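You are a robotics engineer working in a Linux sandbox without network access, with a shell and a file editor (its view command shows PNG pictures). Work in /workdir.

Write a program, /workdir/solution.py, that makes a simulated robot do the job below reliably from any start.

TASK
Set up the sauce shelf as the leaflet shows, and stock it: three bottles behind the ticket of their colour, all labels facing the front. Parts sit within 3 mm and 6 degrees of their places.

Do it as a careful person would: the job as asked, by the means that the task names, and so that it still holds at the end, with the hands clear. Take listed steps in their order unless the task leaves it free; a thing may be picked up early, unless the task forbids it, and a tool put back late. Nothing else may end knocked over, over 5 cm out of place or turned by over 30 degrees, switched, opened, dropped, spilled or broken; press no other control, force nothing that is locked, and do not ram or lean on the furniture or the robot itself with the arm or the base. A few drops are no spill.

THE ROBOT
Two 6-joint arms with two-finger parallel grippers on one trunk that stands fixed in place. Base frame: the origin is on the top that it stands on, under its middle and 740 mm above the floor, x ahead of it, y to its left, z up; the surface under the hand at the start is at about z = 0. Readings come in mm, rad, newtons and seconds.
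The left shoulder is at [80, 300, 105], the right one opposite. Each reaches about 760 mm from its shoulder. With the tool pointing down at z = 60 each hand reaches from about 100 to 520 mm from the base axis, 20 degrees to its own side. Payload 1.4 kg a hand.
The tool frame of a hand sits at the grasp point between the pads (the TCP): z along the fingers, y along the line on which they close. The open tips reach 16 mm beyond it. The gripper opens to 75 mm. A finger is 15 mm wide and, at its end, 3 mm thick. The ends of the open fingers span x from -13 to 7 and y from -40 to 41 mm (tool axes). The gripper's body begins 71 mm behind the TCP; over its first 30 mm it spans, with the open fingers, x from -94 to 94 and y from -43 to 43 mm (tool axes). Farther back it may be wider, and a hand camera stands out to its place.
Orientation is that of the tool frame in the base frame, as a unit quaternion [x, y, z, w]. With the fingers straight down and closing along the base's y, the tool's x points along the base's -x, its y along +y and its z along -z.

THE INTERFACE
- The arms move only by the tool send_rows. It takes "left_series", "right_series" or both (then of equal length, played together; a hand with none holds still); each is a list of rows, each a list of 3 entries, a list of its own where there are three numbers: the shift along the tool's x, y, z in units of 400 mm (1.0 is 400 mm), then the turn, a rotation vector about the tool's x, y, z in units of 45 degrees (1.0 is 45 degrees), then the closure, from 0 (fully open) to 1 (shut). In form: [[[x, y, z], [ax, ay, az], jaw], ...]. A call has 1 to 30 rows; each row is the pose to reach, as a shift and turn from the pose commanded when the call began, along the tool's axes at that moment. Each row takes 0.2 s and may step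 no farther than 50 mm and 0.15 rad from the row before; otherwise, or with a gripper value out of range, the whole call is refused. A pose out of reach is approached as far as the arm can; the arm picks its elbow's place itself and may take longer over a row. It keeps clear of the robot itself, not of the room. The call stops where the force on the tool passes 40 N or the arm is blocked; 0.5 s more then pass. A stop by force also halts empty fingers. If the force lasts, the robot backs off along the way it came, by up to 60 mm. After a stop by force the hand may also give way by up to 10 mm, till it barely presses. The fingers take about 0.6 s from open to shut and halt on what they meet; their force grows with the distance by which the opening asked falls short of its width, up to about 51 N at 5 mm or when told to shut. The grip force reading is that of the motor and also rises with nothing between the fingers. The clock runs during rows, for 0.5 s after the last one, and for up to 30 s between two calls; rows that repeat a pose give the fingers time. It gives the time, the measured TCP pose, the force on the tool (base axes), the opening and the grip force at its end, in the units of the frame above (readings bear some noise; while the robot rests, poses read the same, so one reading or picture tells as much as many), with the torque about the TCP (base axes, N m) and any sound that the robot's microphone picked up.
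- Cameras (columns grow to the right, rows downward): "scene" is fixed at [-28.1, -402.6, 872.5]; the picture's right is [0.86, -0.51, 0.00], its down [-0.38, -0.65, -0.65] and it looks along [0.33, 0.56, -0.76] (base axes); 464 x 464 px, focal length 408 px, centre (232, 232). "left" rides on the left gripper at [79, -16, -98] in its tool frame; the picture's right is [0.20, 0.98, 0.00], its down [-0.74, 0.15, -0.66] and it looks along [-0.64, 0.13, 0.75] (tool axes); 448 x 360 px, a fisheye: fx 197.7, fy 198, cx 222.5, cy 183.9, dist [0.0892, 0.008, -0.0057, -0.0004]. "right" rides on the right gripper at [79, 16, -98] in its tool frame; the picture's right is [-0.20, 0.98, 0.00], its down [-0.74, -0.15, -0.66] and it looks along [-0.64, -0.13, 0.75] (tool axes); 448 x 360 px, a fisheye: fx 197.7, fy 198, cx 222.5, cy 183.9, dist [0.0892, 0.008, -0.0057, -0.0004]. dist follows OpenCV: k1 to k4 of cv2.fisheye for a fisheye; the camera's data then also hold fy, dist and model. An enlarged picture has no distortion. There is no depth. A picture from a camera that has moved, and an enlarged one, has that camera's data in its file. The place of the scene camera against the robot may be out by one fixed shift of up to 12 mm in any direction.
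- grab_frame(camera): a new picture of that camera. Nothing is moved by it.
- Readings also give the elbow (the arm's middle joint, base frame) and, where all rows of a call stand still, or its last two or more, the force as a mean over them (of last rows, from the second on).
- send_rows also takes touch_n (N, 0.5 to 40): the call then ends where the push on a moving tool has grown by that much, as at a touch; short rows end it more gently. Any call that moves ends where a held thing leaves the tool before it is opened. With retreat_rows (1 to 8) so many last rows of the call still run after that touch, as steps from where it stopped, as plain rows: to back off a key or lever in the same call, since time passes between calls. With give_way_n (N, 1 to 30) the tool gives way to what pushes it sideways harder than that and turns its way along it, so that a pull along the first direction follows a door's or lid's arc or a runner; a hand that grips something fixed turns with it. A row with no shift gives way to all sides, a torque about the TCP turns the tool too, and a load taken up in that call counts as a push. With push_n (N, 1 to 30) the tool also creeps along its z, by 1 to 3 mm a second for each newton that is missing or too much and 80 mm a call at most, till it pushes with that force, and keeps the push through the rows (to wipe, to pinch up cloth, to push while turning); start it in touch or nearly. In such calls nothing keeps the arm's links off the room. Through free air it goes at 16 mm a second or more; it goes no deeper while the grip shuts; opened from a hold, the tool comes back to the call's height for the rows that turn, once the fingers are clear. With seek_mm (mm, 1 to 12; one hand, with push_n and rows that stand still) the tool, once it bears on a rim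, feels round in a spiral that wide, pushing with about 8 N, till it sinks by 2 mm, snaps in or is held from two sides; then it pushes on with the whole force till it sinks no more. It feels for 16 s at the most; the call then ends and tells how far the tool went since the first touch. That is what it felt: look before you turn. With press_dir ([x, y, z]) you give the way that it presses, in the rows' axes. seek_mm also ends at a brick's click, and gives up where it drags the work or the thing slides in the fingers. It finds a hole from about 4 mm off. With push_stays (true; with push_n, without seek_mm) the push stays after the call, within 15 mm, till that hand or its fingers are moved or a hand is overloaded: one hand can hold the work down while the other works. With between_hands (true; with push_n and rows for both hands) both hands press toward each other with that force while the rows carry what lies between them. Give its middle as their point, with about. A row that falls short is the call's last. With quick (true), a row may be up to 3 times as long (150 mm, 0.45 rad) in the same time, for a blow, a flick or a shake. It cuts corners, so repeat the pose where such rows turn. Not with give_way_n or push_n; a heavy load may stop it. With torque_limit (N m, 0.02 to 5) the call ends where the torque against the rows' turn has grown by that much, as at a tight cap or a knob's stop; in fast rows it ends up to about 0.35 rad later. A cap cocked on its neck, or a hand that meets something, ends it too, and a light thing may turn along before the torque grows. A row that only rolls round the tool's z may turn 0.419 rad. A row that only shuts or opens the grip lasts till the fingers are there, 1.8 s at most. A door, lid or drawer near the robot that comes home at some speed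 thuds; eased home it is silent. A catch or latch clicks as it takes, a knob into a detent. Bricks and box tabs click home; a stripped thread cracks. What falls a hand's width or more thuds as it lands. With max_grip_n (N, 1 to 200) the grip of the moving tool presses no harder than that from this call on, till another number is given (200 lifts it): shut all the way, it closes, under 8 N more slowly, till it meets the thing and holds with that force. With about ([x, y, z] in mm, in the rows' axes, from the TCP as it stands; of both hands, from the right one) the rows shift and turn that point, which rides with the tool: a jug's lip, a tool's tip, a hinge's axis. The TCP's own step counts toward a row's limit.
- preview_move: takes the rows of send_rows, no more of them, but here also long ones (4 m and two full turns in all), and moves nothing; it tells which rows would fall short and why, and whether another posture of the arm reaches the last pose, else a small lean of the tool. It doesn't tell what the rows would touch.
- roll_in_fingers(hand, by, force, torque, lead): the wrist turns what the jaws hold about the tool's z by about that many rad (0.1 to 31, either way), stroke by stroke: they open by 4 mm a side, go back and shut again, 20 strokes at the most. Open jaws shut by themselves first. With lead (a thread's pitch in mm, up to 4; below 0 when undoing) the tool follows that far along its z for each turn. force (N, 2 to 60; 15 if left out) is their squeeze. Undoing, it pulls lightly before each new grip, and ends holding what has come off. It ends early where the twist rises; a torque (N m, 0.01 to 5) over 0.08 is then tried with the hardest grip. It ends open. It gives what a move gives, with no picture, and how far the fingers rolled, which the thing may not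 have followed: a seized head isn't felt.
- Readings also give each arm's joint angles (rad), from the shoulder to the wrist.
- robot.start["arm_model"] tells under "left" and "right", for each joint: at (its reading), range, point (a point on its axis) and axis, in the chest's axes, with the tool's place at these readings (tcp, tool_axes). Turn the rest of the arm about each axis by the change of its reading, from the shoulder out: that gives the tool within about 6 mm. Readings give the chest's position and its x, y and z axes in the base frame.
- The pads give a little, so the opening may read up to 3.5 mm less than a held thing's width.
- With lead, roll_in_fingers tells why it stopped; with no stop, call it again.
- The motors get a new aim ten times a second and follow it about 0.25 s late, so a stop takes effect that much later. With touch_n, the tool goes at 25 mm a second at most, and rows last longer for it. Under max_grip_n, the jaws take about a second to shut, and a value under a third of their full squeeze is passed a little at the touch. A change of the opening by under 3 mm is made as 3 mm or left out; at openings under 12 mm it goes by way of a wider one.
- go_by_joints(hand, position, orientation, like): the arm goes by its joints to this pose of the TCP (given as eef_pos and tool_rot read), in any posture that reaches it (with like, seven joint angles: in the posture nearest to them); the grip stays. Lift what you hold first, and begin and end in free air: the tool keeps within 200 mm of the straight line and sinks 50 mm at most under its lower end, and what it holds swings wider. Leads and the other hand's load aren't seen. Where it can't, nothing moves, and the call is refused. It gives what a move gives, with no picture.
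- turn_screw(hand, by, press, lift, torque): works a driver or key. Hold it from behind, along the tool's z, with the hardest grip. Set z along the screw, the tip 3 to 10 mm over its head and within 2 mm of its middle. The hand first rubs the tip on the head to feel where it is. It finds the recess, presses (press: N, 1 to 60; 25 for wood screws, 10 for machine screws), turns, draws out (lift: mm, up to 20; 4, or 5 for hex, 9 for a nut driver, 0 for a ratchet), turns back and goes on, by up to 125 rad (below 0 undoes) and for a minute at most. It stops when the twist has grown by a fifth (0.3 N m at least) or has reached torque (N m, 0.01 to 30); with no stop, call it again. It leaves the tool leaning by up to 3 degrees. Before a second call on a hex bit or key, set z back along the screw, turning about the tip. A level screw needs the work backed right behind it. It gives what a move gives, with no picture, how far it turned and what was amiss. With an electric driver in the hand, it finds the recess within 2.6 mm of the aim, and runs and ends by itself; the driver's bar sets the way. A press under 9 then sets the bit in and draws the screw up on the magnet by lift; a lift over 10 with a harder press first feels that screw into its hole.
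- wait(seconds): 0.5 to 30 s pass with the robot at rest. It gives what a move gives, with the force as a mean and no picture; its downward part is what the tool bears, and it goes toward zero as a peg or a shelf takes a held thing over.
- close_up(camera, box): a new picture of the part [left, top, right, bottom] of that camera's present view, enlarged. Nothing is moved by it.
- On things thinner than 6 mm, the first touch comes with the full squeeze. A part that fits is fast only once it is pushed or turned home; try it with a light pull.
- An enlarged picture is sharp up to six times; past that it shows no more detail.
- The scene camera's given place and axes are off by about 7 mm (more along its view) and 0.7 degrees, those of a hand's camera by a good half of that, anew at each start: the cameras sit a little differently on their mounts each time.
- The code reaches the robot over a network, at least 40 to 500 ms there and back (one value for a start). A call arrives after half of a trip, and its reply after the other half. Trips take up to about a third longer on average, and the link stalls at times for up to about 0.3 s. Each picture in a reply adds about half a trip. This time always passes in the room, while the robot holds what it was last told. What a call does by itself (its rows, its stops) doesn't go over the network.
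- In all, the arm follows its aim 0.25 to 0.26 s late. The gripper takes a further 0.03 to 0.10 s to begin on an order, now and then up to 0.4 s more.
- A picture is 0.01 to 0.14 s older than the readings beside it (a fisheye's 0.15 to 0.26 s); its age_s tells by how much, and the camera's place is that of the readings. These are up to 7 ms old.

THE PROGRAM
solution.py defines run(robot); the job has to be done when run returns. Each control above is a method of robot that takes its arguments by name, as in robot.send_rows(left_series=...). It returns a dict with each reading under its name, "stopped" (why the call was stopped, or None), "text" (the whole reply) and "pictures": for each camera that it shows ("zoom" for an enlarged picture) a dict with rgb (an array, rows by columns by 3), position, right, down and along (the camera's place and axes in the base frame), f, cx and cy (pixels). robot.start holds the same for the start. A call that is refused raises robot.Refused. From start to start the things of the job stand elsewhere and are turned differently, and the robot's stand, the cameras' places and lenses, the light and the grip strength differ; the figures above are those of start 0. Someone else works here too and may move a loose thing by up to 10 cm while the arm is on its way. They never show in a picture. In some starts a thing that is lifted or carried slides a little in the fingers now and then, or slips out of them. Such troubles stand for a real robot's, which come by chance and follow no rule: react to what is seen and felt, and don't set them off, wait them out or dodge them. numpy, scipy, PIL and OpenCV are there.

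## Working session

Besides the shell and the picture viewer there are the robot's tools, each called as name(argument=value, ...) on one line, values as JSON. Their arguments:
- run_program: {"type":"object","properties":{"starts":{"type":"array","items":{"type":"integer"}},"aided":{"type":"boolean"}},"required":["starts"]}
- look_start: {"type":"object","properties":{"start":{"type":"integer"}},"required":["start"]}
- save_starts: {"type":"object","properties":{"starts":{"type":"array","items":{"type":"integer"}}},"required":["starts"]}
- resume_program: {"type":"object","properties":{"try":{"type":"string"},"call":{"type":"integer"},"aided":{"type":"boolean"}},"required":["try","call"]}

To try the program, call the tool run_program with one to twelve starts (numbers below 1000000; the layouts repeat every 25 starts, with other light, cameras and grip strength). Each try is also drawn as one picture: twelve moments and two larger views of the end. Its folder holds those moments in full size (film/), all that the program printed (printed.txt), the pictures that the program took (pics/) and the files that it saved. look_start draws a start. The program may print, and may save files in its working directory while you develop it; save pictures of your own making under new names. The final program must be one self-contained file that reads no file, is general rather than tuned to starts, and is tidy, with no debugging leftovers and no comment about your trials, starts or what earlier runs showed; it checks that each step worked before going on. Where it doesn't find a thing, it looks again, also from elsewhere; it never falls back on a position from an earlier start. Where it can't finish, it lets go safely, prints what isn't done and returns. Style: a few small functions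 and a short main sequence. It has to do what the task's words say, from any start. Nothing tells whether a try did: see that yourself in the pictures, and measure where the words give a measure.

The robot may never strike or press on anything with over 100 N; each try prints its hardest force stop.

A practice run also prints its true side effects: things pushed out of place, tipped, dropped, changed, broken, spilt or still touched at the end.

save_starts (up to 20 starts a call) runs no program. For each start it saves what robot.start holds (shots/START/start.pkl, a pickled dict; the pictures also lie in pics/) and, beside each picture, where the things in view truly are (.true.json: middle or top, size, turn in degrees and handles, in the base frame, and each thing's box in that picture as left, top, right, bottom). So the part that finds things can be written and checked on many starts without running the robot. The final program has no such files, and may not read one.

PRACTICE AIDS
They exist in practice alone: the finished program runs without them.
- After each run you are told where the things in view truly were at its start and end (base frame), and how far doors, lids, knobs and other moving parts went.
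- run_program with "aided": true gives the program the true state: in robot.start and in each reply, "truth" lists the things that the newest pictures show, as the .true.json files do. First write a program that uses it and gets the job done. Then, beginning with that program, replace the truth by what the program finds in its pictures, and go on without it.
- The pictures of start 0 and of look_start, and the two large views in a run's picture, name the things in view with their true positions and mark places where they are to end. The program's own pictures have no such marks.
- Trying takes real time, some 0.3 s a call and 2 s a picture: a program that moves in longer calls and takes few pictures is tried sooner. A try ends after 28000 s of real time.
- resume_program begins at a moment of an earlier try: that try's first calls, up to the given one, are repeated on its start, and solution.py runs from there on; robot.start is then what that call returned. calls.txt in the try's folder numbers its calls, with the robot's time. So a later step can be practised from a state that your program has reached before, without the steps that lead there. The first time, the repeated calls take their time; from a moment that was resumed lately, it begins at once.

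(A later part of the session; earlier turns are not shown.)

```bash
cd /workdir && cat src/handle.py src/job.py
```

```text
from plan import *

FRESH_GRIP = spread((1.5, 0.6, 1.5), (0.8, 1.0, 0.8))
MAY_SLIDE = spread((2.5, 0.2, 2.5), (0.3, 2.5, 0.3))


def about_hand(arm, sigma):
    """A doubt in the axes of the tool, as one of the thing that it holds."""
    return adjoint(inv(arm.held.on_parent)) * sigma


def glance(cell, name, things, points):
    """Locates things in an enlarged picture of some points; tells whether all of them were found."""
    picture, found = cell.zoom(name, points), []
    for thing in things:
        found.append(cell.locate(picture, thing, count=14))
        if found[-1] and is_round(thing.shape):
            read_label(cell, picture, thing)
    return all(found)


def holding(arm, grasp):
    return grasp.width - 4.5 < arm.gap < grasp.width + 2.5 and arm.gap > 1.2


def pick_up(cell, thing, hold):
    """Goes to a thing, makes sure of where it is and takes hold of it."""
    arm, giver = hold.arm, thing.parent if isinstance(thing.parent, Arm) else None
    if not giver:
        park(cell, cell.other(arm))
    arm.opening = opening_for(thing, hold.grasp, False)
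    travel(cell, arm, arm.ik(thing.T @ hold.outside)[0])
    if thing.parent and not giver:
        cell.locate(cell.snap(arm.side), thing.parent, whole=True)
    if not glance(cell, arm.side, [thing], corners_of(thing)):
        raise Setback(f"the {thing.shape.name} is not where it was")
    tool = thing.T @ hold.way[-1] @ hold.grasp.tool
    settle(cell, arm, thing.T @ hold.outside, within=3.0, tries=1)
    glide(cell, arm, tool)
    settle(cell, arm, tool)
    start = thing.T
    grip(cell, arm, 0)
    if not holding(arm, hold.grasp):
        grip(cell, arm, opening_for(thing, hold.grasp, False))
        glide(cell, arm, thing.T @ hold.outside)
        raise Setback(f"the fingers did not close well on the {thing.shape.name}")
    arm.held, in_hand = thing, inv(hold.grasp.tool)
    thing.put(arm, in_hand, adjoint(hold.grasp.tool) * FRESH_GRIP)
    return start


def lift_out(cell, arm, start, hold):
    steps = start @ hold.way[-2::-1] @ hold.grasp.tool
    glide(cell, arm, steps[0], mm=7.0)
    glide(cell, arm, *steps[1:] if len(steps) > 1 else steps)


def tool_for(arm, hold, height):
    """The tool's pose that has its load so high over its place, on the last stretch of its way."""
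    last, foot = hold.way[-1], feet_of(arm.held).mean(0)
    share = height / (at(hold.way[-2], foot) - at(last, foot))[2]
    step = pose(foot) @ twist(share * untwist(inv(last @ pose(foot)) @ hold.way[-2] @ pose(foot))) @ pose(-foot)
    return pose_of(hold.place) @ last @ step @ inv(arm.held.on_parent)


def feet_off(thing, place):
    """How far the thing's feet are from where they belong, in the axes of the place."""
    return carry(inv(pose_of(place)) @ thing.T, feet_of(thing)) - feet_of(thing)


def look_at_feet(cell, arm, hold, name):
    """Locates the load and what it goes onto in one picture."""
    thing, parent = arm.held, hold.place.parent
    points = np.vstack([feet_of(thing) + (0, y, z) for y, z in ((-25, 0), (25, 0), (0, 45))])
    points = np.vstack([carry(T, points) for T in (thing.T, pose_of(hold.place))])
    return glance(cell, name, [parent, thing] if parent else [thing], points)


def line_up(cell, arm, hold, height, within):
    """Brings the load's feet right over their places, by sight."""
    for _ in range(4):
        feet = carry(arm.held.on_parent, feet_of(arm.held))
        settle(cell, arm, tool_for(arm, hold, height), feet, within, 2)
        look_at_feet(cell, arm, hold, arm.side)
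        off = feet_off(arm.held, hold.place)
        say("line up", off.round(1).tolist())
        if abs(off[:, :2]).max() < within:
            return


def wiggle(cell, arm, T, size):
    """Rubs the load round in a widening loop in the x and y of T."""
    angles = np.arange(1, 19) * 1.05
    loop = size * np.r_[np.linspace(0.3, 1, 14), 0.7, 0.5, 0.25, 0][:, None] * np.c_[0.7 * np.cos(angles), np.sin(angles), 0 * angles]
    play(cell, arm, arm.command + arm.ik(pose(loop @ T[:3, :3].T) @ arm.T)[0] - arm.q)


def insert(cell, arm, hold):
    """Lowers a plate into its slots, or the header onto the board."""
    thing, depth = arm.held, depth_at(arm.held, hold.place)

    def sunk():
        say("sunk", feet_off(thing, hold.place).round(1).tolist(), np.degrees(arm.command - commands_for(arm, arm.q)).round(1))
        return depth - feet_off(thing, hold.place)[:, 2].max()

    for attempt in range(5):
        line_up(cell, arm, hold, depth + 3, 0.8)
        for height in (0.5, -2, -6):
            nudge(cell, arm, tool_for(arm, hold, depth + height), 3.0)
            sunk()
        if sunk() < 3.5:
            nudge(cell, arm, tool_for(arm, hold, depth - 5))
            wiggle(cell, arm, pose_of(hold.place), 4.0 + attempt)
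        if sunk() > 3.5:
            nudge(cell, arm, tool_for(arm, hold, -1.0))
            thing.doubt(about_hand(arm, MAY_SLIDE / 2))
            look_at_feet(cell, arm, hold, arm.side)
            if sunk() > 0.6 * depth:
                return
        glide(cell, arm, tool_for(arm, hold, depth + 9), mm=7.0)
        thing.doubt(about_hand(arm, MAY_SLIDE / 2))
        look_at_feet(cell, arm, hold, arm.side)
        glide(cell, arm, tool_for(arm, hold, depth + 3), mm=7.0)
    raise Setback(f"the {thing.shape.name} did not go in")


def stand(cell, arm, hold):
    """Lowers a bottle until it stands."""
    if hold.place.parent:
        line_up(cell, arm, hold, 4.0, 1.0)
    for height in (1.5, -1.0, -1.5, -1.5):
        nudge(cell, arm, tool_for(arm, hold, height), 4.0)
        say("stand", feet_off(arm.held, hold.place).round(1).tolist(), np.degrees(arm.command - commands_for(arm, arm.q)).round(1))


def bring_over(cell, hold):
    """Carries the load to where its way into a place starts, and looks at it there."""
    arm, thing = hold.arm, hold.arm.held
    travel(cell, arm, arm.ik(pose_of(hold.place) @ hold.way[0] @ inv(thing.on_parent))[0])
    thing.doubt(about_hand(arm, MAY_SLIDE))
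    if hold.place.parent and not cell.locate(cell.snap(arm.side), hold.place.parent, whole=True):
        say("parent not found")
    if not glance(cell, arm.side, [thing], corners_of(thing)):
        say("load not found")


def let_go(cell, hold):
    """Opens the fingers and backs off."""
    arm, thing = hold.arm, hold.arm.held
    outside = arm.T @ inv(hold.way[-1] @ hold.grasp.tool) @ hold.outside
    arm.held = None
    play(cell, arm, [(arm.command + arm.read) / 2])
    grip(cell, arm, opening_for(thing, hold.grasp, True))
    glide(cell, arm, outside)


def put_down(cell, hold):
    """Sets the load in its place, lets go of it and looks at how it sits."""
    arm, thing, place = hold.arm, hold.arm.held, hold.place
    bring_over(cell, hold)
    glide(cell, arm, *pose_of(place) @ hold.way[:-1] @ inv(thing.on_parent), mm=10.0)
    (stand if is_round(thing.shape) else insert)(cell, arm, hold)
    local = inv(place.parent.T) @ thing.T if place.parent else thing.T
    if is_round(thing.shape):
        thing.put(place.parent, flat(*local[:2, 3], yaw_of(local), place.local[2, 3]), spread((2, 2, 0.5), (0.1, 0.1, 2)))
    else:
        thing.put(*place, spread((0.5, 0.5, 2.0), (2.0, 1.0, 0.3)))
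    let_go(cell, hold)
    if place.parent:
        cell.locate(cell.snap(arm.side), place.parent)
    if not glance(cell, arm.side, [thing], corners_of(thing)):
        say("not seen after")
    say("SITS", thing.shape.name, (untwist(inv(place.local) @ thing.on_parent) * [1, 1, 1, 57, 57, 57]).round(1))


def move(cell, thing, legs):
    """Carries out the first of the legs, and the second too if the thing is handed over between them."""
    start = pick_up(cell, thing, legs[0].pick)
    lift_out(cell, legs[0].pick.arm, start, legs[0].pick)
    if len(legs) > 1 and kind(thing) not in ("bottle", "ticket"):
        bring_over(cell, legs[0].put)
        pick_up(cell, thing, legs[1].pick)
        let_go(cell, legs[0].put)
        park(cell, legs[0].put.arm)
        legs = legs[1:]
    put_down(cell, legs[0].put)
from handle import *

Goal = namedtuple("Goal", "name places")


def on_deck(cell, name, x, y, *yaws):
    return Goal(name, [Place(cell.deck, flat(x, y, rad(yaw), DECK_TOP)) for yaw in yaws])


def steps_of(cell):
    """The leaflet's steps; the goals within a step may be reached in any order."""
    yield [on_deck(cell, "divider", x, DIVIDER_Y, -90, 90) for x in DIVIDER_X]
    yield [on_deck(cell, "board", 0, BOARD_Y, 0, 180)]
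    board, = cell.named("board")
    yield [Goal("header", [Place(board, flat(0, 0, np.pi * (board.local[0, 0] < 0), 2 * BOARD.boxes[0, 5] - POCKET))])]
    yield [on_deck(cell, "fence", 0, FENCE_Y, 0, 180)]
    yield [on_deck(cell, colour + " ticket", x, TICKET_Y, 0) for colour, x in LANES.items()]
    for y in ROWS_Y:
        yield [on_deck(cell, colour + " bottle", x, y, 0) for colour, x in LANES.items()]


def sits_in(thing, place, mm=2.5, degrees=5.0):
    off = untwist(inv(place.local) @ thing.on_parent)
    return thing.parent is place.parent and norm(off[:3]) < mm and norm(off[3:]) < rad(degrees)


def fills(thing, goal, *limits):
    return thing.shape.name == goal.name and any(sits_in(thing, place, *limits) for place in goal.places)


def find_label(cell, bottle):
    """Looks at a bottle from one side after another until its label has been read."""
    point = middle_of(bottle)
    for angle in rad([0, 70, -70, 130, -130, 180]):
        arm, side = nearest_arm(cell, point - [0, 80, 0]), turn(2, angle)[:, 0]

        def liking(Q, rays):
            return rays @ side - 3 * abs(rays[:, 2] + 0.6) + 2 * in_sight(cell, point, point - 200 * rays, bottle)

        if not bottle.labelled and look_from(cell, arm, point, 200, liking):
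            glance(cell, arm.side, [bottle], corners_of(bottle))


def do_step(cell, goals, done):
    """Fills the goals, the easiest first."""
    relayed = []
    for _ in range(4 * len(goals)):
        left = [goal for goal in goals if not any(fills(thing, goal) for thing in cell.things)]
        if not left:
            break
        mark(cell)
        options = []
        for goal in left:
            things = [t for t in cell.named(goal.name) if t not in done and not any(fills(t, other) for other in goals)]
            things = [t for t in things if fills(t, goal, 20, 180)] or [t for t in things if t in relayed] or things
            for thing in things:
                if is_round(thing.shape):
                    find_label(cell, thing)
                options.append((thing, plan(cell, thing, goal.places, relayed.count(thing) < 2)))
        thing, legs = max(options, key=lambda option: (worth(option[1]) + (option[0] in relayed)) if option[1] else -1)
        if not legs:
            raise Setback(f"no way was found to bring the {thing.shape.name} to its place")
        say("PLAN", thing.shape.name, [(h.arm.side, round(h.ease, 2), h.grasp.tool[:3, 3].round(), round(np.degrees(np.arctan2(-h.grasp.tool[2, 0], -h.grasp.tool[2, 2]))), len(h.way)) for leg in legs for h in leg])
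        move(cell, thing, legs)
        relayed += [thing] * (len(legs) - 1)
    done += [thing for thing in cell.things if any(fills(thing, goal) for goal in goals)]


def set_up(cell):
    done = []
    for goals in steps_of(cell):
        do_step(cell, goals, done)
    for arm in cell.arms.values():
        park(cell, arm)


def run(robot):
    cell = Cell(robot)
    survey(cell)
    set_up(cell)
```

```bash
cd /workdir && cat src/geo.py src/shapes.py src/belief.py src/body.py
```

```text
import contextlib
import copy
import itertools
from collections import namedtuple

import cv2
import numpy as np
from scipy.sparse import csr_matrix
from scipy.sparse.csgraph import dijkstra
from scipy.spatial.transform import Rotation

rad = np.radians


def turn(axis, angle):
    """Rotation matrices about base axis 0, 1 or 2; the angle may be an array."""
    angle = np.asarray(angle, float)
    out = np.zeros(angle.shape + (3, 3))
    i, j = (axis + 1) % 3, (axis + 2) % 3
    out[..., axis, axis] = 1
    out[..., i, i] = out[..., j, j] = np.cos(angle)
    out[..., j, i] = np.sin(angle)
    out[..., i, j] = -np.sin(angle)
    return out


def pose(p=(0, 0, 0), R=np.eye(3)):
    p, R = np.asarray(p, float), np.asarray(R, float)
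    T = np.zeros(np.broadcast_shapes(p.shape[:-1], R.shape[:-2]) + (4, 4))
    T[..., :3, :3], T[..., :3, 3], T[..., 3, 3] = R, p, 1
    return T


def flat(x, y, yaw, z=0.0):
    return pose((x, y, z), turn(2, yaw))


def inv(T):
    Rt = np.swapaxes(T[..., :3, :3], -1, -2)
    return pose(-(Rt @ T[..., :3, 3:])[..., 0], Rt)


def carry(T, points):
    return np.asarray(points, float) @ np.swapaxes(T[..., :3, :3], -1, -2) + T[..., None, :3, 3]


def at(T, point):
    return T[..., :3, :3] @ np.asarray(point, float) + T[..., :3, 3]


def twist(x):
    return pose(x[:3], Rotation.from_rotvec(x[3:6]).as_matrix())


def untwist(T):
    return np.r_[T[:3, 3], Rotation.from_matrix(T[:3, :3]).as_rotvec()]


def yaw_of(T):
    return np.arctan2(T[..., 1, 0], T[..., 0, 0])


def wrap(angle):
    return (angle + np.pi) % (2 * np.pi) - np.pi


def norm(v):
    return np.sqrt(np.einsum("...i,...i", v, v))


def ramp(value, zero, one):
    return np.clip((value - zero) / (one - zero), 0, 1)


def raised(T, height):
    return pose((0, 0, height)) @ T


def small_steps(T, others, size):
    """Twists, in the axes of T and per unit of size, to poses that are very near T."""
    D = inv(T) @ others
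    return np.vstack([D[:, :3, 3].T, D[:, 2, 1], D[:, 0, 2], D[:, 1, 0]]) / size


def adjoint(T):
    """Turns a twist in the axes of T into one in the axes that T is given in."""
    out = np.zeros((6, 6))
    out[:3, :3] = out[3:, 3:] = T[:3, :3]
    out[:3, 3:] = np.cross(T[:3, 3], T[:3, :3].T).T
    return out


DOWN = np.diag([-1.0, 1.0, -1.0])
BASE = {"left": np.array([60.0, 300.0, 0.0]), "right": np.array([60.0, -300.0, 0.0])}
SHOULDER = np.array([20.0, 0.0, 105.0])
UPPER, FORE, WRIST = 264.0, np.array([245.0, 0.0, 60.0]), 74.0
TCP_FROM_WRIST = np.array([44.0, 0.0, 166.3])
LOW = np.array([-2.58, -1.535, 0.035, -1.535, -1.535, -2.059])
HIGH = np.array([2.58, 2.059, 3.054, 1.535, 1.535, 2.059])


def joints_of(side, read):
    s = -1 if side == "left" else 1
    return np.array([s * read[0], read[1], read[3], read[4], s * (np.pi / 2 - read[5]), -s * read[6]])


def joints_to(side, q):
    s = -1 if side == "left" else 1
    return [s * q[0], q[1], 0.0, q[2], q[3], np.pi / 2 - s * q[4], -s * q[5]]


def chain(side, q):
    """Tool pose and the points of shoulder, elbow, wrist pitch, wrist centre and wrist motor."""
    q = np.asarray(q, float)
    pan = turn(2, q[..., 0])
    pitch = pan @ turn(1, q[..., 1] + q[..., 2] + q[..., 3] - np.pi)
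    shoulder = BASE[side] + pan @ SHOULDER
    elbow = shoulder + (pan @ turn(1, q[..., 1]))[..., 2] * UPPER
    fore = elbow + pan @ turn(1, q[..., 1] + q[..., 2] - np.pi / 2) @ FORE
    wrist = fore - pitch[..., 2] * WRIST
    R = pitch @ turn(0, q[..., 4]) @ turn(2, q[..., 5]) @ DOWN
    points = np.stack([shoulder, elbow, fore, wrist, wrist + 68 * pitch[..., 0]], -2)
    return pose(wrist + R @ TCP_FROM_WRIST, R), points


def fk(side, q):
    return chain(side, q)[0]


def jacobian(side, q):
    """Twist of the tool, in its own axes, per radian of each joint."""
    return small_steps(fk(side, q), fk(side, q + 1e-5 * np.eye(6)), 1e-5)


def ik(side, T):
    """Joint angles for tool poses, and how far (rad) they stay from the arm's limits."""
    R = T[..., :3, :3]
    w = T[..., :3, 3] - R @ TCP_FROM_WRIST - BASE[side]
    pan = np.arctan2(w[..., 1], w[..., 0])
    M = turn(2, -pan) @ R @ DOWN
    pitch = np.arctan2(M[..., 0, 2], M[..., 2, 2])
    yaw = -np.arcsin(np.clip(M[..., 1, 2], -1, 1))
    roll = np.arctan2(M[..., 1, 0], M[..., 1, 1])
    r = np.hypot(w[..., 0], w[..., 1]) - SHOULDER[0] + WRIST * np.sin(pitch)
    z = w[..., 2] - SHOULDER[2] + WRIST * np.cos(pitch)
    fore = np.linalg.norm(FORE)
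    c = (r * r + z * z - UPPER ** 2 - fore ** 2) / (2 * UPPER * fore)
    bend = np.arccos(np.clip(c, -1, 1))
    lift = np.arctan2(r, z) - np.arctan2(fore * np.sin(bend), UPPER + fore * np.cos(bend))
    elbow = bend + np.arctan2(FORE[2], FORE[0])
    q = np.stack([pan, lift, elbow, pitch + np.pi - lift - elbow, yaw, roll], -1)
    margin = np.minimum(q - LOW, HIGH - q).min(-1)
    return q, np.minimum(margin, np.where(c < 1, 0.5 * (bend - 0.3), 0.85 - c))


def tool_axes(heading, lean):
    """Fingers down, leaning ahead along the heading; the camera is behind them."""
    return turn(2, heading) @ turn(1, -np.asarray(lean, float)) @ DOWN
from geo import *

# A shape has boxes (middle, half size, corner radius) that fill it, samples of its edges
# (point, direction, two face normals, kind) and spots (point, colour, weight) of known colour.
Shape = namedtuple("Shape", "name boxes edges spots")
SHARP, SMOOTH, RIM = 0, 1, 2
WHITE, WOOD, RED, DARK, GREEN, YELLOW, BENCH, HOLE = range(8)
UP = np.array([0.0, 0.0, 1.0])


def box(low, high, radius=0.0):
    return [*np.add(low, high) / 2, *np.subtract(high, low) / 2, radius]


def spots(colour, weight, xs, ys, zs):
    points = list(itertools.product(xs, ys, zs))
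    return [[*p, colour, weight / len(points)] for p in points]


def edge(a, b, n1, n2, kind, step):
    length = norm(b - a)
    count = max(1, round(length / step))
    return [[*(a + (b - a) * (i + 0.5) / count), *(b - a) / length, *n1, *n2, kind] for i in range(count)]


def prism(corners, low, high, step, axes=np.eye(3)):
    """Edges of an anticlockwise outline that is drawn out along the third of the axes."""
    points, along = np.asarray(corners, float) @ axes[:2], axes[2]
    sides = np.roll(points, -1, 0) - points
    normals = np.cross(sides / norm(sides)[:, None], along)
    rows = []
    for a, side, n, before in zip(points, sides, normals, np.roll(normals, 1, 0)):
        rows += edge(a + low * along, a + side + low * along, n, -along, SHARP, step)
        rows += edge(a + high * along, a + side + high * along, n, along, SHARP, step)
        if np.cross(before, n) @ along > 0:
            kind = SMOOTH if before @ n > 0.8 else SHARP
            rows += edge(a + low * along, a + high * along, before, n, kind, min(step, (high - low) / 2))
    return rows


def rectangle(x0, y0, x1, y1):
    return [(x0, y0), (x1, y0), (x1, y1), (x0, y1)]


def arc(x, y, radius, angles):
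    return [(x + radius * np.cos(a), y + radius * np.sin(a)) for a in rad(angles)]


def slotted(name, x, y0, y1, top, slots, colours):
    """A block with slots (x, y, length, width) in its top."""
    edges = prism(rectangle(-x, y0, x, y1), 0, top, 9)
    for sx, sy, length, width in slots:
        rim = np.c_[rectangle(sx - length / 2, sy - width / 2, sx + length / 2, sy + width / 2), [top] * 4]
        for a, b in zip(rim, np.roll(rim, -1, 0)):
            edges += edge(a, b, UP, np.cross(b - a, UP) / norm(b - a), RIM, max(3.5, norm(b - a) / 10))
    return Shape(name, np.array([box((-x, y0, 0), (x, y1, top))]), np.array(edges), np.array(colours))


UPRIGHT = np.array([[1.0, 0, 0], [0, 0, 1], [0, -1, 0]])


def plate(name, half, thick, height, tabs, tab_half, tab, colours, corner=0.0, rail=0.0):
    """An upright plate; its origin is in the middle of the edge that it rests on."""
    foot = [(x + dx * tab_half, -dz * tab) for x in tabs for dx, dz in ((-1, 0), (-1, 1), (1, 1), (1, 0))]
    top = [(half, height - rail), (-half, height - rail)]
    if corner:
        top = arc(half - corner, height - corner, corner, [0, 22, 45, 68, 90])
        top += [(-x, z) for x, z in top[::-1]]
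    edges = prism([(-half, 0)] + foot + [(half, 0)] + top, -thick / 2, thick / 2, min(6, half / 8), UPRIGHT)
    edges = [e for e in edges if (e[2] > 3 - tab or not tab) and not (rail and e[2] >= height - rail)]
    if rail:
        edges += prism(rectangle(-half, height - rail, half, height), -2, 2, 6, UPRIGHT)
    boxes = [box((-half, -thick / 2, 0), (half, thick / 2, height))]
    boxes += [box((x - tab_half, -thick / 2, -tab), (x + tab_half, thick / 2, 0)) for x in tabs]
    return Shape(name, np.array(boxes), np.array(edges), np.array(colours))


def ticket(name, colour):
    return plate(name + " ticket", 24, 3, 34, [0], 12, 12, spots(colour, 1, (-18, -9, 0, 9, 18), [0], [31]), corner=3)


def bottle(name, colour):
    around = np.arange(0, 360, 12)
    body = [e for e in prism(arc(0, 0, 25, around), 20, 70, 10) if e[12] == SMOOTH]
    edges = body + prism(arc(0, 0, CAP_RADIUS, around), 103, 118.3, 4)
    colours = spots(colour, 1, (-10, 0, 10), (-10, 0, 10), [118]) + spots(RED, 0.3, [0], [0], (76, 84))
    colours += [[x, y, 118, colour, -0.08] for x, y in arc(0, 0, 27, np.arange(0, 360, 30))]
    boxes = [box((-r, -r, low), (r, r, high), r) for r, low, high in ((25, 0, 84), (22, 84, 96), (CAP_RADIUS, 96, 118))]
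    return Shape(name + " bottle", np.array(boxes), np.array(edges), np.array(colours))


def leaflet():
    slope = pose(R=turn(0, -LEAFLET_LEAN))
    edges = prism(rectangle(-210, 0, 210, 297), -1, 1, 15, UPRIGHT @ slope[:3, :3].T)
    printed = spots(WHITE, 1, np.linspace(-200, 200, 9), [0], (10, 135, 288))
    printed += spots(WHITE, 0.5, (-200, -100, 48, 200), [0], (40, 100, 170))
    printed += spots(GREEN, 0.2, [92], [0], (45, 70, 95)) + spots(YELLOW, 0.2, [124], [0], (45, 70, 95))
    colours = [[*at(slope, s[:3]), *s[3:]] for s in printed]
    colours += spots(WHITE, -1, np.linspace(-200, 200, 9), [-14], [0])
    colours += spots(BENCH, 0.3, (-228, 228), (5, 25), [0])
    steps = np.linspace(0, 297, 11)[:, None] * slope[:3, 2]
    boxes = [box((-212, a[1], 0), (212, 200, b[2])) for a, b in zip(steps, steps[1:])]
    return Shape("leaflet", np.array(boxes), np.array(edges), np.array(colours))


CAP_RADIUS, LEAFLET_LEAN = 18.7, rad(35)
DECK_TOP, RACK_TOP, HOLDER_TOP, POCKET = 36.0, 33.0, 19.0, 25.0
LANES = {"green": -64.0, "yellow": 0.0, "black": 64.0}
HUES = {"green": GREEN, "yellow": YELLOW, "black": DARK}
DIVIDER_X, DIVIDER_Y, BOARD_Y, FENCE_Y, TICKET_Y = (-96.0, -32.0, 32.0, 96.0), 7.5, 88.7, -73.0, -92.3
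ROWS_Y = (59.5, 7.5, -44.5)
IN_RACK = {"divider": (-112.0, -78.0, -44.0, -10.0), "fence": 24.5, "header": 65.5, "board": 109.5}
IN_HOLDER = (-78.0, 0.0, 78.0)

DECK_SLOTS = ([(x, DIVIDER_Y + y, 4, 15) for x in DIVIDER_X for y in (-50, 50)]
              + [(x, y, *size) for x in (-64, 64) for y, size in ((BOARD_Y, (33, 6)), (FENCE_Y, (17, 4)))]
              + [(x, TICKET_Y, 25, 4) for x in LANES.values()])
DECK = slotted("deck", 110, -102.5, 102.5, DECK_TOP, DECK_SLOTS,
               spots(WHITE, 1, (-103, -50, 0, 50, 103), (-82, -20, 30, 96), [DECK_TOP])
               + spots(WHITE, -0.4, (-124, 124), (-80, -30, 30, 80), [DECK_TOP])
               + spots(WHITE, -0.4, (-90, -30, 30, 90), (-116, 116), [DECK_TOP])
               + [[x, y, DECK_TOP, HOLE, 0.06] for x, y, _, _ in DECK_SLOTS])
RACK = slotted("rack", 109.3, -126, 125, RACK_TOP,
               [(x, y, 15, 4) for x in (-50, 50) for y in IN_RACK["divider"]]
               + [(x, IN_RACK[part], *size) for x in (-64, 64) for part, size in (("fence", (17, 4)), ("board", (33, 6)))]
               + [(0, IN_RACK["header"], 205, 13)],
               spots(WOOD, 1, (-102, 102), (-118, -80, -40, 0, 88, 118), [RACK_TOP])
               + spots(WOOD, 0.3, (-50, 0, 50), [-120], [RACK_TOP])
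               + spots(WOOD, -0.5, (-135, 135), (-110, -50, 10, 70), [16])
               + spots(WOOD, -0.3, (-80, 0, 80), [-150], [16]))
HOLDER = slotted("holder", 105.5, -16, 16, HOLDER_TOP, [(x, 0, 25, 4) for x in IN_HOLDER],
                 spots(WOOD, 1, (-100, -45, -33, 33, 45, 100), (-9, 0, 9), [HOLDER_TOP])
                 + spots(BENCH, 0.6, (-100, -39, 39, 100), (-40, 40), [10])
                 + spots(BENCH, 0.3, (-120, 120), [0], [10]))
DIVIDER = plate("divider", 76, 3, 44, (-50, 50), 7, 14, spots(DARK, 0.2, (-65, -30, 0, 30, 65), [0], (15, 35)), corner=10)
FENCE = plate("fence", 100, 3, 38, (-64, 64), 8, 14, spots(RED, 0.2, (-90, -45, 0, 45, 90), [0], [36]), rail=5)
BOARD = plate("board", 97, 5, 148, (-64, 64), 16, 26, spots(BENCH, -0.3, (-85, 0, 85), [0], (60, 135)))
HEADER = plate("header", 102, 12, 50, [], 0, 0, spots(RED, 0.5, (-92, -45, 0, 45, 92), [0], [48]))
TICKETS = {name: ticket(name, colour) for name, colour in HUES.items()}
ANY_TICKET = plate("ticket", 24, 3, 34, [0], 12, 12, spots(WOOD, -0.3, (-15, 0, 15), [0], [28]) + spots(BENCH, -0.3, (-15, 0, 15), [0], [28]), corner=3)
BOTTLES = {name: bottle(name, colour) for name, colour in HUES.items()}
LEAFLET = leaflet()
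WEIGHTS = {"divider": 0.3, "fence": 0.3, "board": 1.2, "header": 0.8, **{b.name: 2.5 for b in BOTTLES.values()}}
from shapes import *


def spread(mm, degrees):
    return np.r_[np.broadcast_to(mm, 3), rad(np.broadcast_to(degrees, 3))]


class Belief:
    """One Kalman filter for all that is uncertain: joint errors, camera mounts and the things' poses."""

    def __init__(self):
        self.x, self.P = np.zeros(0), np.zeros((0, 0))

    def add(self, sigma):
        part = slice(len(self.x), len(self.x) + len(sigma))
        self.x, self.P = np.pad(self.x, (0, len(sigma))), np.pad(self.P, (0, len(sigma)))
        self.fade(part, 0.0, sigma)
        return part

    def fade(self, part, keep, sigma):
        """Keeps this share of what is known of a part, and adds new doubt: spreads, or a root of a covariance."""
        sigma = np.diag(sigma) if np.ndim(sigma) == 1 else sigma
        self.x[part] *= keep
        self.P[part] *= keep
        self.P[:, part] *= keep
        self.P[part, part] += sigma @ sigma.T

    def between(self, viewer, thing):
        """The thing's pose in the viewer's frame, and its twist per unit of the state."""
        T = thing.T
        return inv(viewer.T) @ T, adjoint(inv(T)) @ (thing.screws() - viewer.screws())

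    def update(self, viewer, thing, C, H, b):
        """Takes in a measurement: information H and gradient b of the pose near C."""
        start = self.x.copy()
        for _ in range(3):
            now, A = self.between(viewer, thing)
            off = untwist(inv(C) @ now) + A @ (start - self.x)
            gain = self.P @ A.T @ np.linalg.inv(np.eye(6) + H @ A @ self.P @ A.T)
            self.x = start + gain @ (b - H @ off)
        self.P = self.P - gain @ H @ A @ self.P
        self.P = (self.P + self.P.T) / 2


class Frame:
    """A pose on a parent frame (None is the bench), with a correction kept in the belief."""

    def __init__(self, belief, parent, local, sigma, shape=None):
        self.belief, self.shape, self.part = belief, shape, belief.add(sigma)
        self.parent, self.local, self.labelled = parent, local, False

    def put(self, parent, local, sigma):
        self.parent, self.local = parent, local
        self.belief.fade(self.part, 0.0, sigma)

    def doubt(self, sigma):
        self.put(self.parent, self.on_parent, sigma)

    @property
    def on_parent(self):
        return self.local @ twist(self.belief.x[self.part])

    @property
    def T(self):
        return self.parent.T @ self.on_parent if self.parent else self.on_parent

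    def screws(self):
        S = self.parent.screws() if self.parent else np.zeros((6, len(self.belief.x)))
        S[:, self.part] = adjoint(self.T)
        S[:3, self.part][:, :3] = (self.parent.T @ self.local if self.parent else self.local)[:3, :3]
        return S
from sight import *

PLAY = np.array([0.003, 0.003, 0.003, 0.004, 0.004, 0.004])
JITTER = np.array([0.001, 0.0006, 0.0006, 0.0008, 0.0015, 0.001])


def finger_balls():
    """Spheres (x, y from the pad's face, z, radius) that fill one finger."""
    rows = []
    for h in (-14, -7, 0, 8, 17, 28, 40, 52, 62):
        r = np.interp(h, (-16, 0, 40, 55), (1.6, 3, 7, 14))
        far = np.interp(h, (-16, 28, 47, 55), (-4, -45, -70, -93))
        rows += [(x, r, -h, r) for x in np.linspace(8 - r, far + r, max(2, round((8 - far) / max(9, 1.7 * r))))]
    return np.array(rows)


FINGER = finger_balls()
PALM = np.array([(x, y, -82, 15) for x in (-80, -55, -29, -3) for y in (-30, -10, 10, 30)])
NECK = np.array([(-44, 0, -h, 31) for h in (112, 140, 168)])
BRACKET = np.array([(89, 18, -111, 19), (62, 11, -122, 14), (36, 6, -127, 13), (8, 2, -127, 14)])
LINKS = ((0, 1, 6, 40), (1, 2, 6, 38), (2, 3, 2, 36), (3, 4, 2, 37))
GROUPS = np.cumsum([len(FINGER)] * 2 + [len(PALM), len(NECK), len(BRACKET)] + [n for _, _, n, _ in LINKS[:-1]])


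def balls(side, q, gap):
    """Centres and radii of spheres that fill the arm and its gripper."""
    T, points = chain(side, q)
    finger, mirror = FINGER + [0, gap / 2, 0, 0], np.array([1, -1, 1, 1])
    hand = np.vstack([finger, finger * mirror, PALM, NECK, BRACKET * mirror if side == "left" else BRACKET])
    centres, radii = [carry(T, hand[:, :3])], [hand[:, 3]]
    for a, b, count, radius in LINKS:
        share = np.arange(1, count + 1)[:, None] / count
        centres.append(points[..., a, None, :] * (1 - share) + points[..., b, None, :] * share)
        radii.append(np.full(count, radius))
    return np.concatenate(centres, -2), np.concatenate(radii)


def camera_pose(data):
    axes = Rotation.from_matrix(np.array([data["right"], data["down"], data["along"]]).T)
    return pose(data["position"], axes.as_matrix())


class Arm:
    """What is known of one arm: its readings and, from the belief, where it truly is."""

    def __init__(self, belief, side, start):
        self.belief, self.side, self.held = belief, side, None
        self.offset, self.play = belief.add(rad([0.6, 0.6, 0.7, 2.8, 2.3, 2.3])), belief.add(PLAY)
        self.base = belief.add(np.full(3, 3.0))
        # The readings are about right for the TCP straight ahead, whatever the wrist's errors.
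        ahead = ik(side, pose(BASE[side] + [340, 0, 120], DOWN))[0]
        self.lever = -DOWN @ jacobian(side, ahead)[:3] * [0, 0, 0, 1, 1, 1]
        self.read = joints_of(side, start[side + "_joint angles"])
        self.command, self.opening = self.read, 75.0
        self.take(start)
        mount = inv(fk(side, self.read)) @ camera_pose(start["pictures"][side])
        self.camera = Frame(belief, self, mount, spread(5, 0.45))

    def take(self, reply):
        read = joints_of(self.side, reply[self.side + "_joint angles"])
        moved = abs(read - self.read).max()
        if moved > 0.0015:
            keep = np.exp(-moved / 0.25)
            self.belief.fade(self.play, keep, np.hypot(PLAY * np.sqrt(1 - keep ** 2), JITTER))
            self.belief.fade(self.offset, 1.0, np.full(6, 0.0008 * np.sqrt(moved)))
        self.read, self.gap = read, reply[self.side + "_finger_gap"]

    @property
    def error(self):
        return self.belief.x[self.offset] + self.belief.x[self.play]

    @property
    def q(self):
        return self.read + self.error

    @property
    def shift(self):
        return self.belief.x[self.base] + self.lever @ self.belief.x[self.offset]

    @property
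    def T(self):
        return self.fk(self.q)

    def fk(self, q):
        return pose(self.shift) @ fk(self.side, q)

    def ik(self, T):
        q, margin = ik(self.side, pose(-self.shift) @ T)
        read = q - self.belief.x[self.offset]
        return q, np.minimum(margin + 0.04, np.minimum(read - LOW, HIGH - read).min(-1))

    def balls(self, q, gap):
        centres, radii = balls(self.side, q, gap)
        return centres + self.shift, radii

    def screws(self):
        S = np.zeros((6, len(self.belief.x)))
        S[:, self.offset] = S[:, self.play] = adjoint(self.T) @ jacobian(self.side, self.q)
        S[:3, self.offset] += self.lever
        S[:3, self.base] = np.eye(3)
        return S


SEATED = spread((0.4, 0.4, 0.2), (1.5, 0.1, 0.3))


def on_bench(mm, degrees):
    return spread((mm, mm, 1.5), (0.15, 0.15, degrees))


class Cell:
    """The work cell as far as it is known, and the cameras that tell about it."""

    def __init__(self, robot):
        self.robot, self.belief, self.rng = robot, Belief(), np.random.default_rng(1)
        self.arms = {side: Arm(self.belief, side, robot.start) for side in BASE}
        self.cameras = {side: arm.camera for side, arm in self.arms.items()}
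        self.cameras["scene"] = Frame(self.belief, None, camera_pose(robot.start["pictures"]["scene"]), spread(10, 0.8))
        for camera in self.cameras.values():
            camera.white = np.full(3, 200.0)
        self.lenses = {name: Picture(robot.start["pictures"][name], camera) for name, camera in self.cameras.items()}
        self.things, self.bounds = [], {}

    def add(self, shape, parent, local, sigma):
        self.things.append(Frame(self.belief, parent, local, sigma, shape))
        return self.things[-1]

    def take(self, reply):
        for arm in self.arms.values():
            arm.take(reply)
        return reply

    def snap(self, name, box=None):
        reply = self.robot.grab_frame(camera=name) if box is None else self.robot.close_up(camera=name, box=box)
        picture = Picture(reply["pictures"][name if box is None else "zoom"], self.cameras[name])
        picture.name, picture.read = name, self.arms[name].read if name in self.arms else None
        for side, arm in self.arms.items():
            picture.mask(BASE[side] + np.array([[0, 0, 20], [0, 0, 110]]), np.array([60.0, 60.0]))
            centres, radii = arm.balls(arm.q, arm.gap)
            for i, group in enumerate(np.split(np.arange(len(radii)), GROUPS)):
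                if side != name or i < 4:
                    picture.mask(centres[group], radii[group] + (1.5 if side == name else 10))
        return picture

    def zoom(self, name, points):
        """A picture that is enlarged as far as it can be with these points in it."""
        lens = self.lenses[name]
        uv, size = lens.project(carry(inv(lens.camera.T), points)), np.array(lens.rgb.shape[1::-1])
        low, high = np.clip(uv.min(0) - 12, 0, size - 60), np.clip(uv.max(0) + 12, 60, size)
        side = max(*(high - low), 76)
        corner = np.clip((low + high - side) / 2, 0, size - side).astype(int)
        return self.snap(name, [*corner.tolist(), *(corner + int(side)).tolist()] if side < 300 else None)

    def other(self, arm):
        return next(other for other in self.arms.values() if other is not arm)

    def remove(self, thing):
        self.things = [t for t in self.things if t not in self.family(thing)]

    def named(self, *words):
        return [t for t in self.things if any(word in t.shape.name for word in words)]

    def family(self, thing):
        """A thing and all that sits on it."""
        return [thing] + [t for child in self.things if child.parent is thing for t in self.family(child)]

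    def spots_of(self, thing):
        return np.vstack([np.c_[carry(inv(thing.T) @ t.T, t.shape.spots[:, :3]), t.shape.spots[:, 3:]]
                          for t in self.family(thing)])

    def match(self, picture, thing, whole=False):
        """Looks for a thing, or for it and all on it, near where it is believed to be."""
        C, A = self.belief.between(picture.camera, thing)
        doubt = root(A @ self.belief.P @ A.T + np.diag(spread(0.5, 0.1) ** 2))
        back = inv(thing.T)
        around = {t: back @ t.T for t in self.things}
        S = self.spots_of(thing)
        S = S[picture.shows(picture.project(carry(C, S[:, :3])))]
        if len(S) > 12 and norm(doubt[:3]).max() > 7:
            C, doubt = match_colours(picture, S, C, doubt, self.rng)
        return match_edges(picture, self.family(thing) if whole else [thing], C, doubt, around, self.rng)

    def locate(self, picture, thing, whole=False, share=0.6, count=20):
        """Refines the belief by a thing's edges in a new picture; tells whether they were found."""
        match = self.match(picture, thing, whole)
        if match.count < count or match.share < share:
            return False
        self.belief.update(picture.camera, thing, match.C, match.H, match.b)
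        picture.T = picture.camera.T
        return True
```

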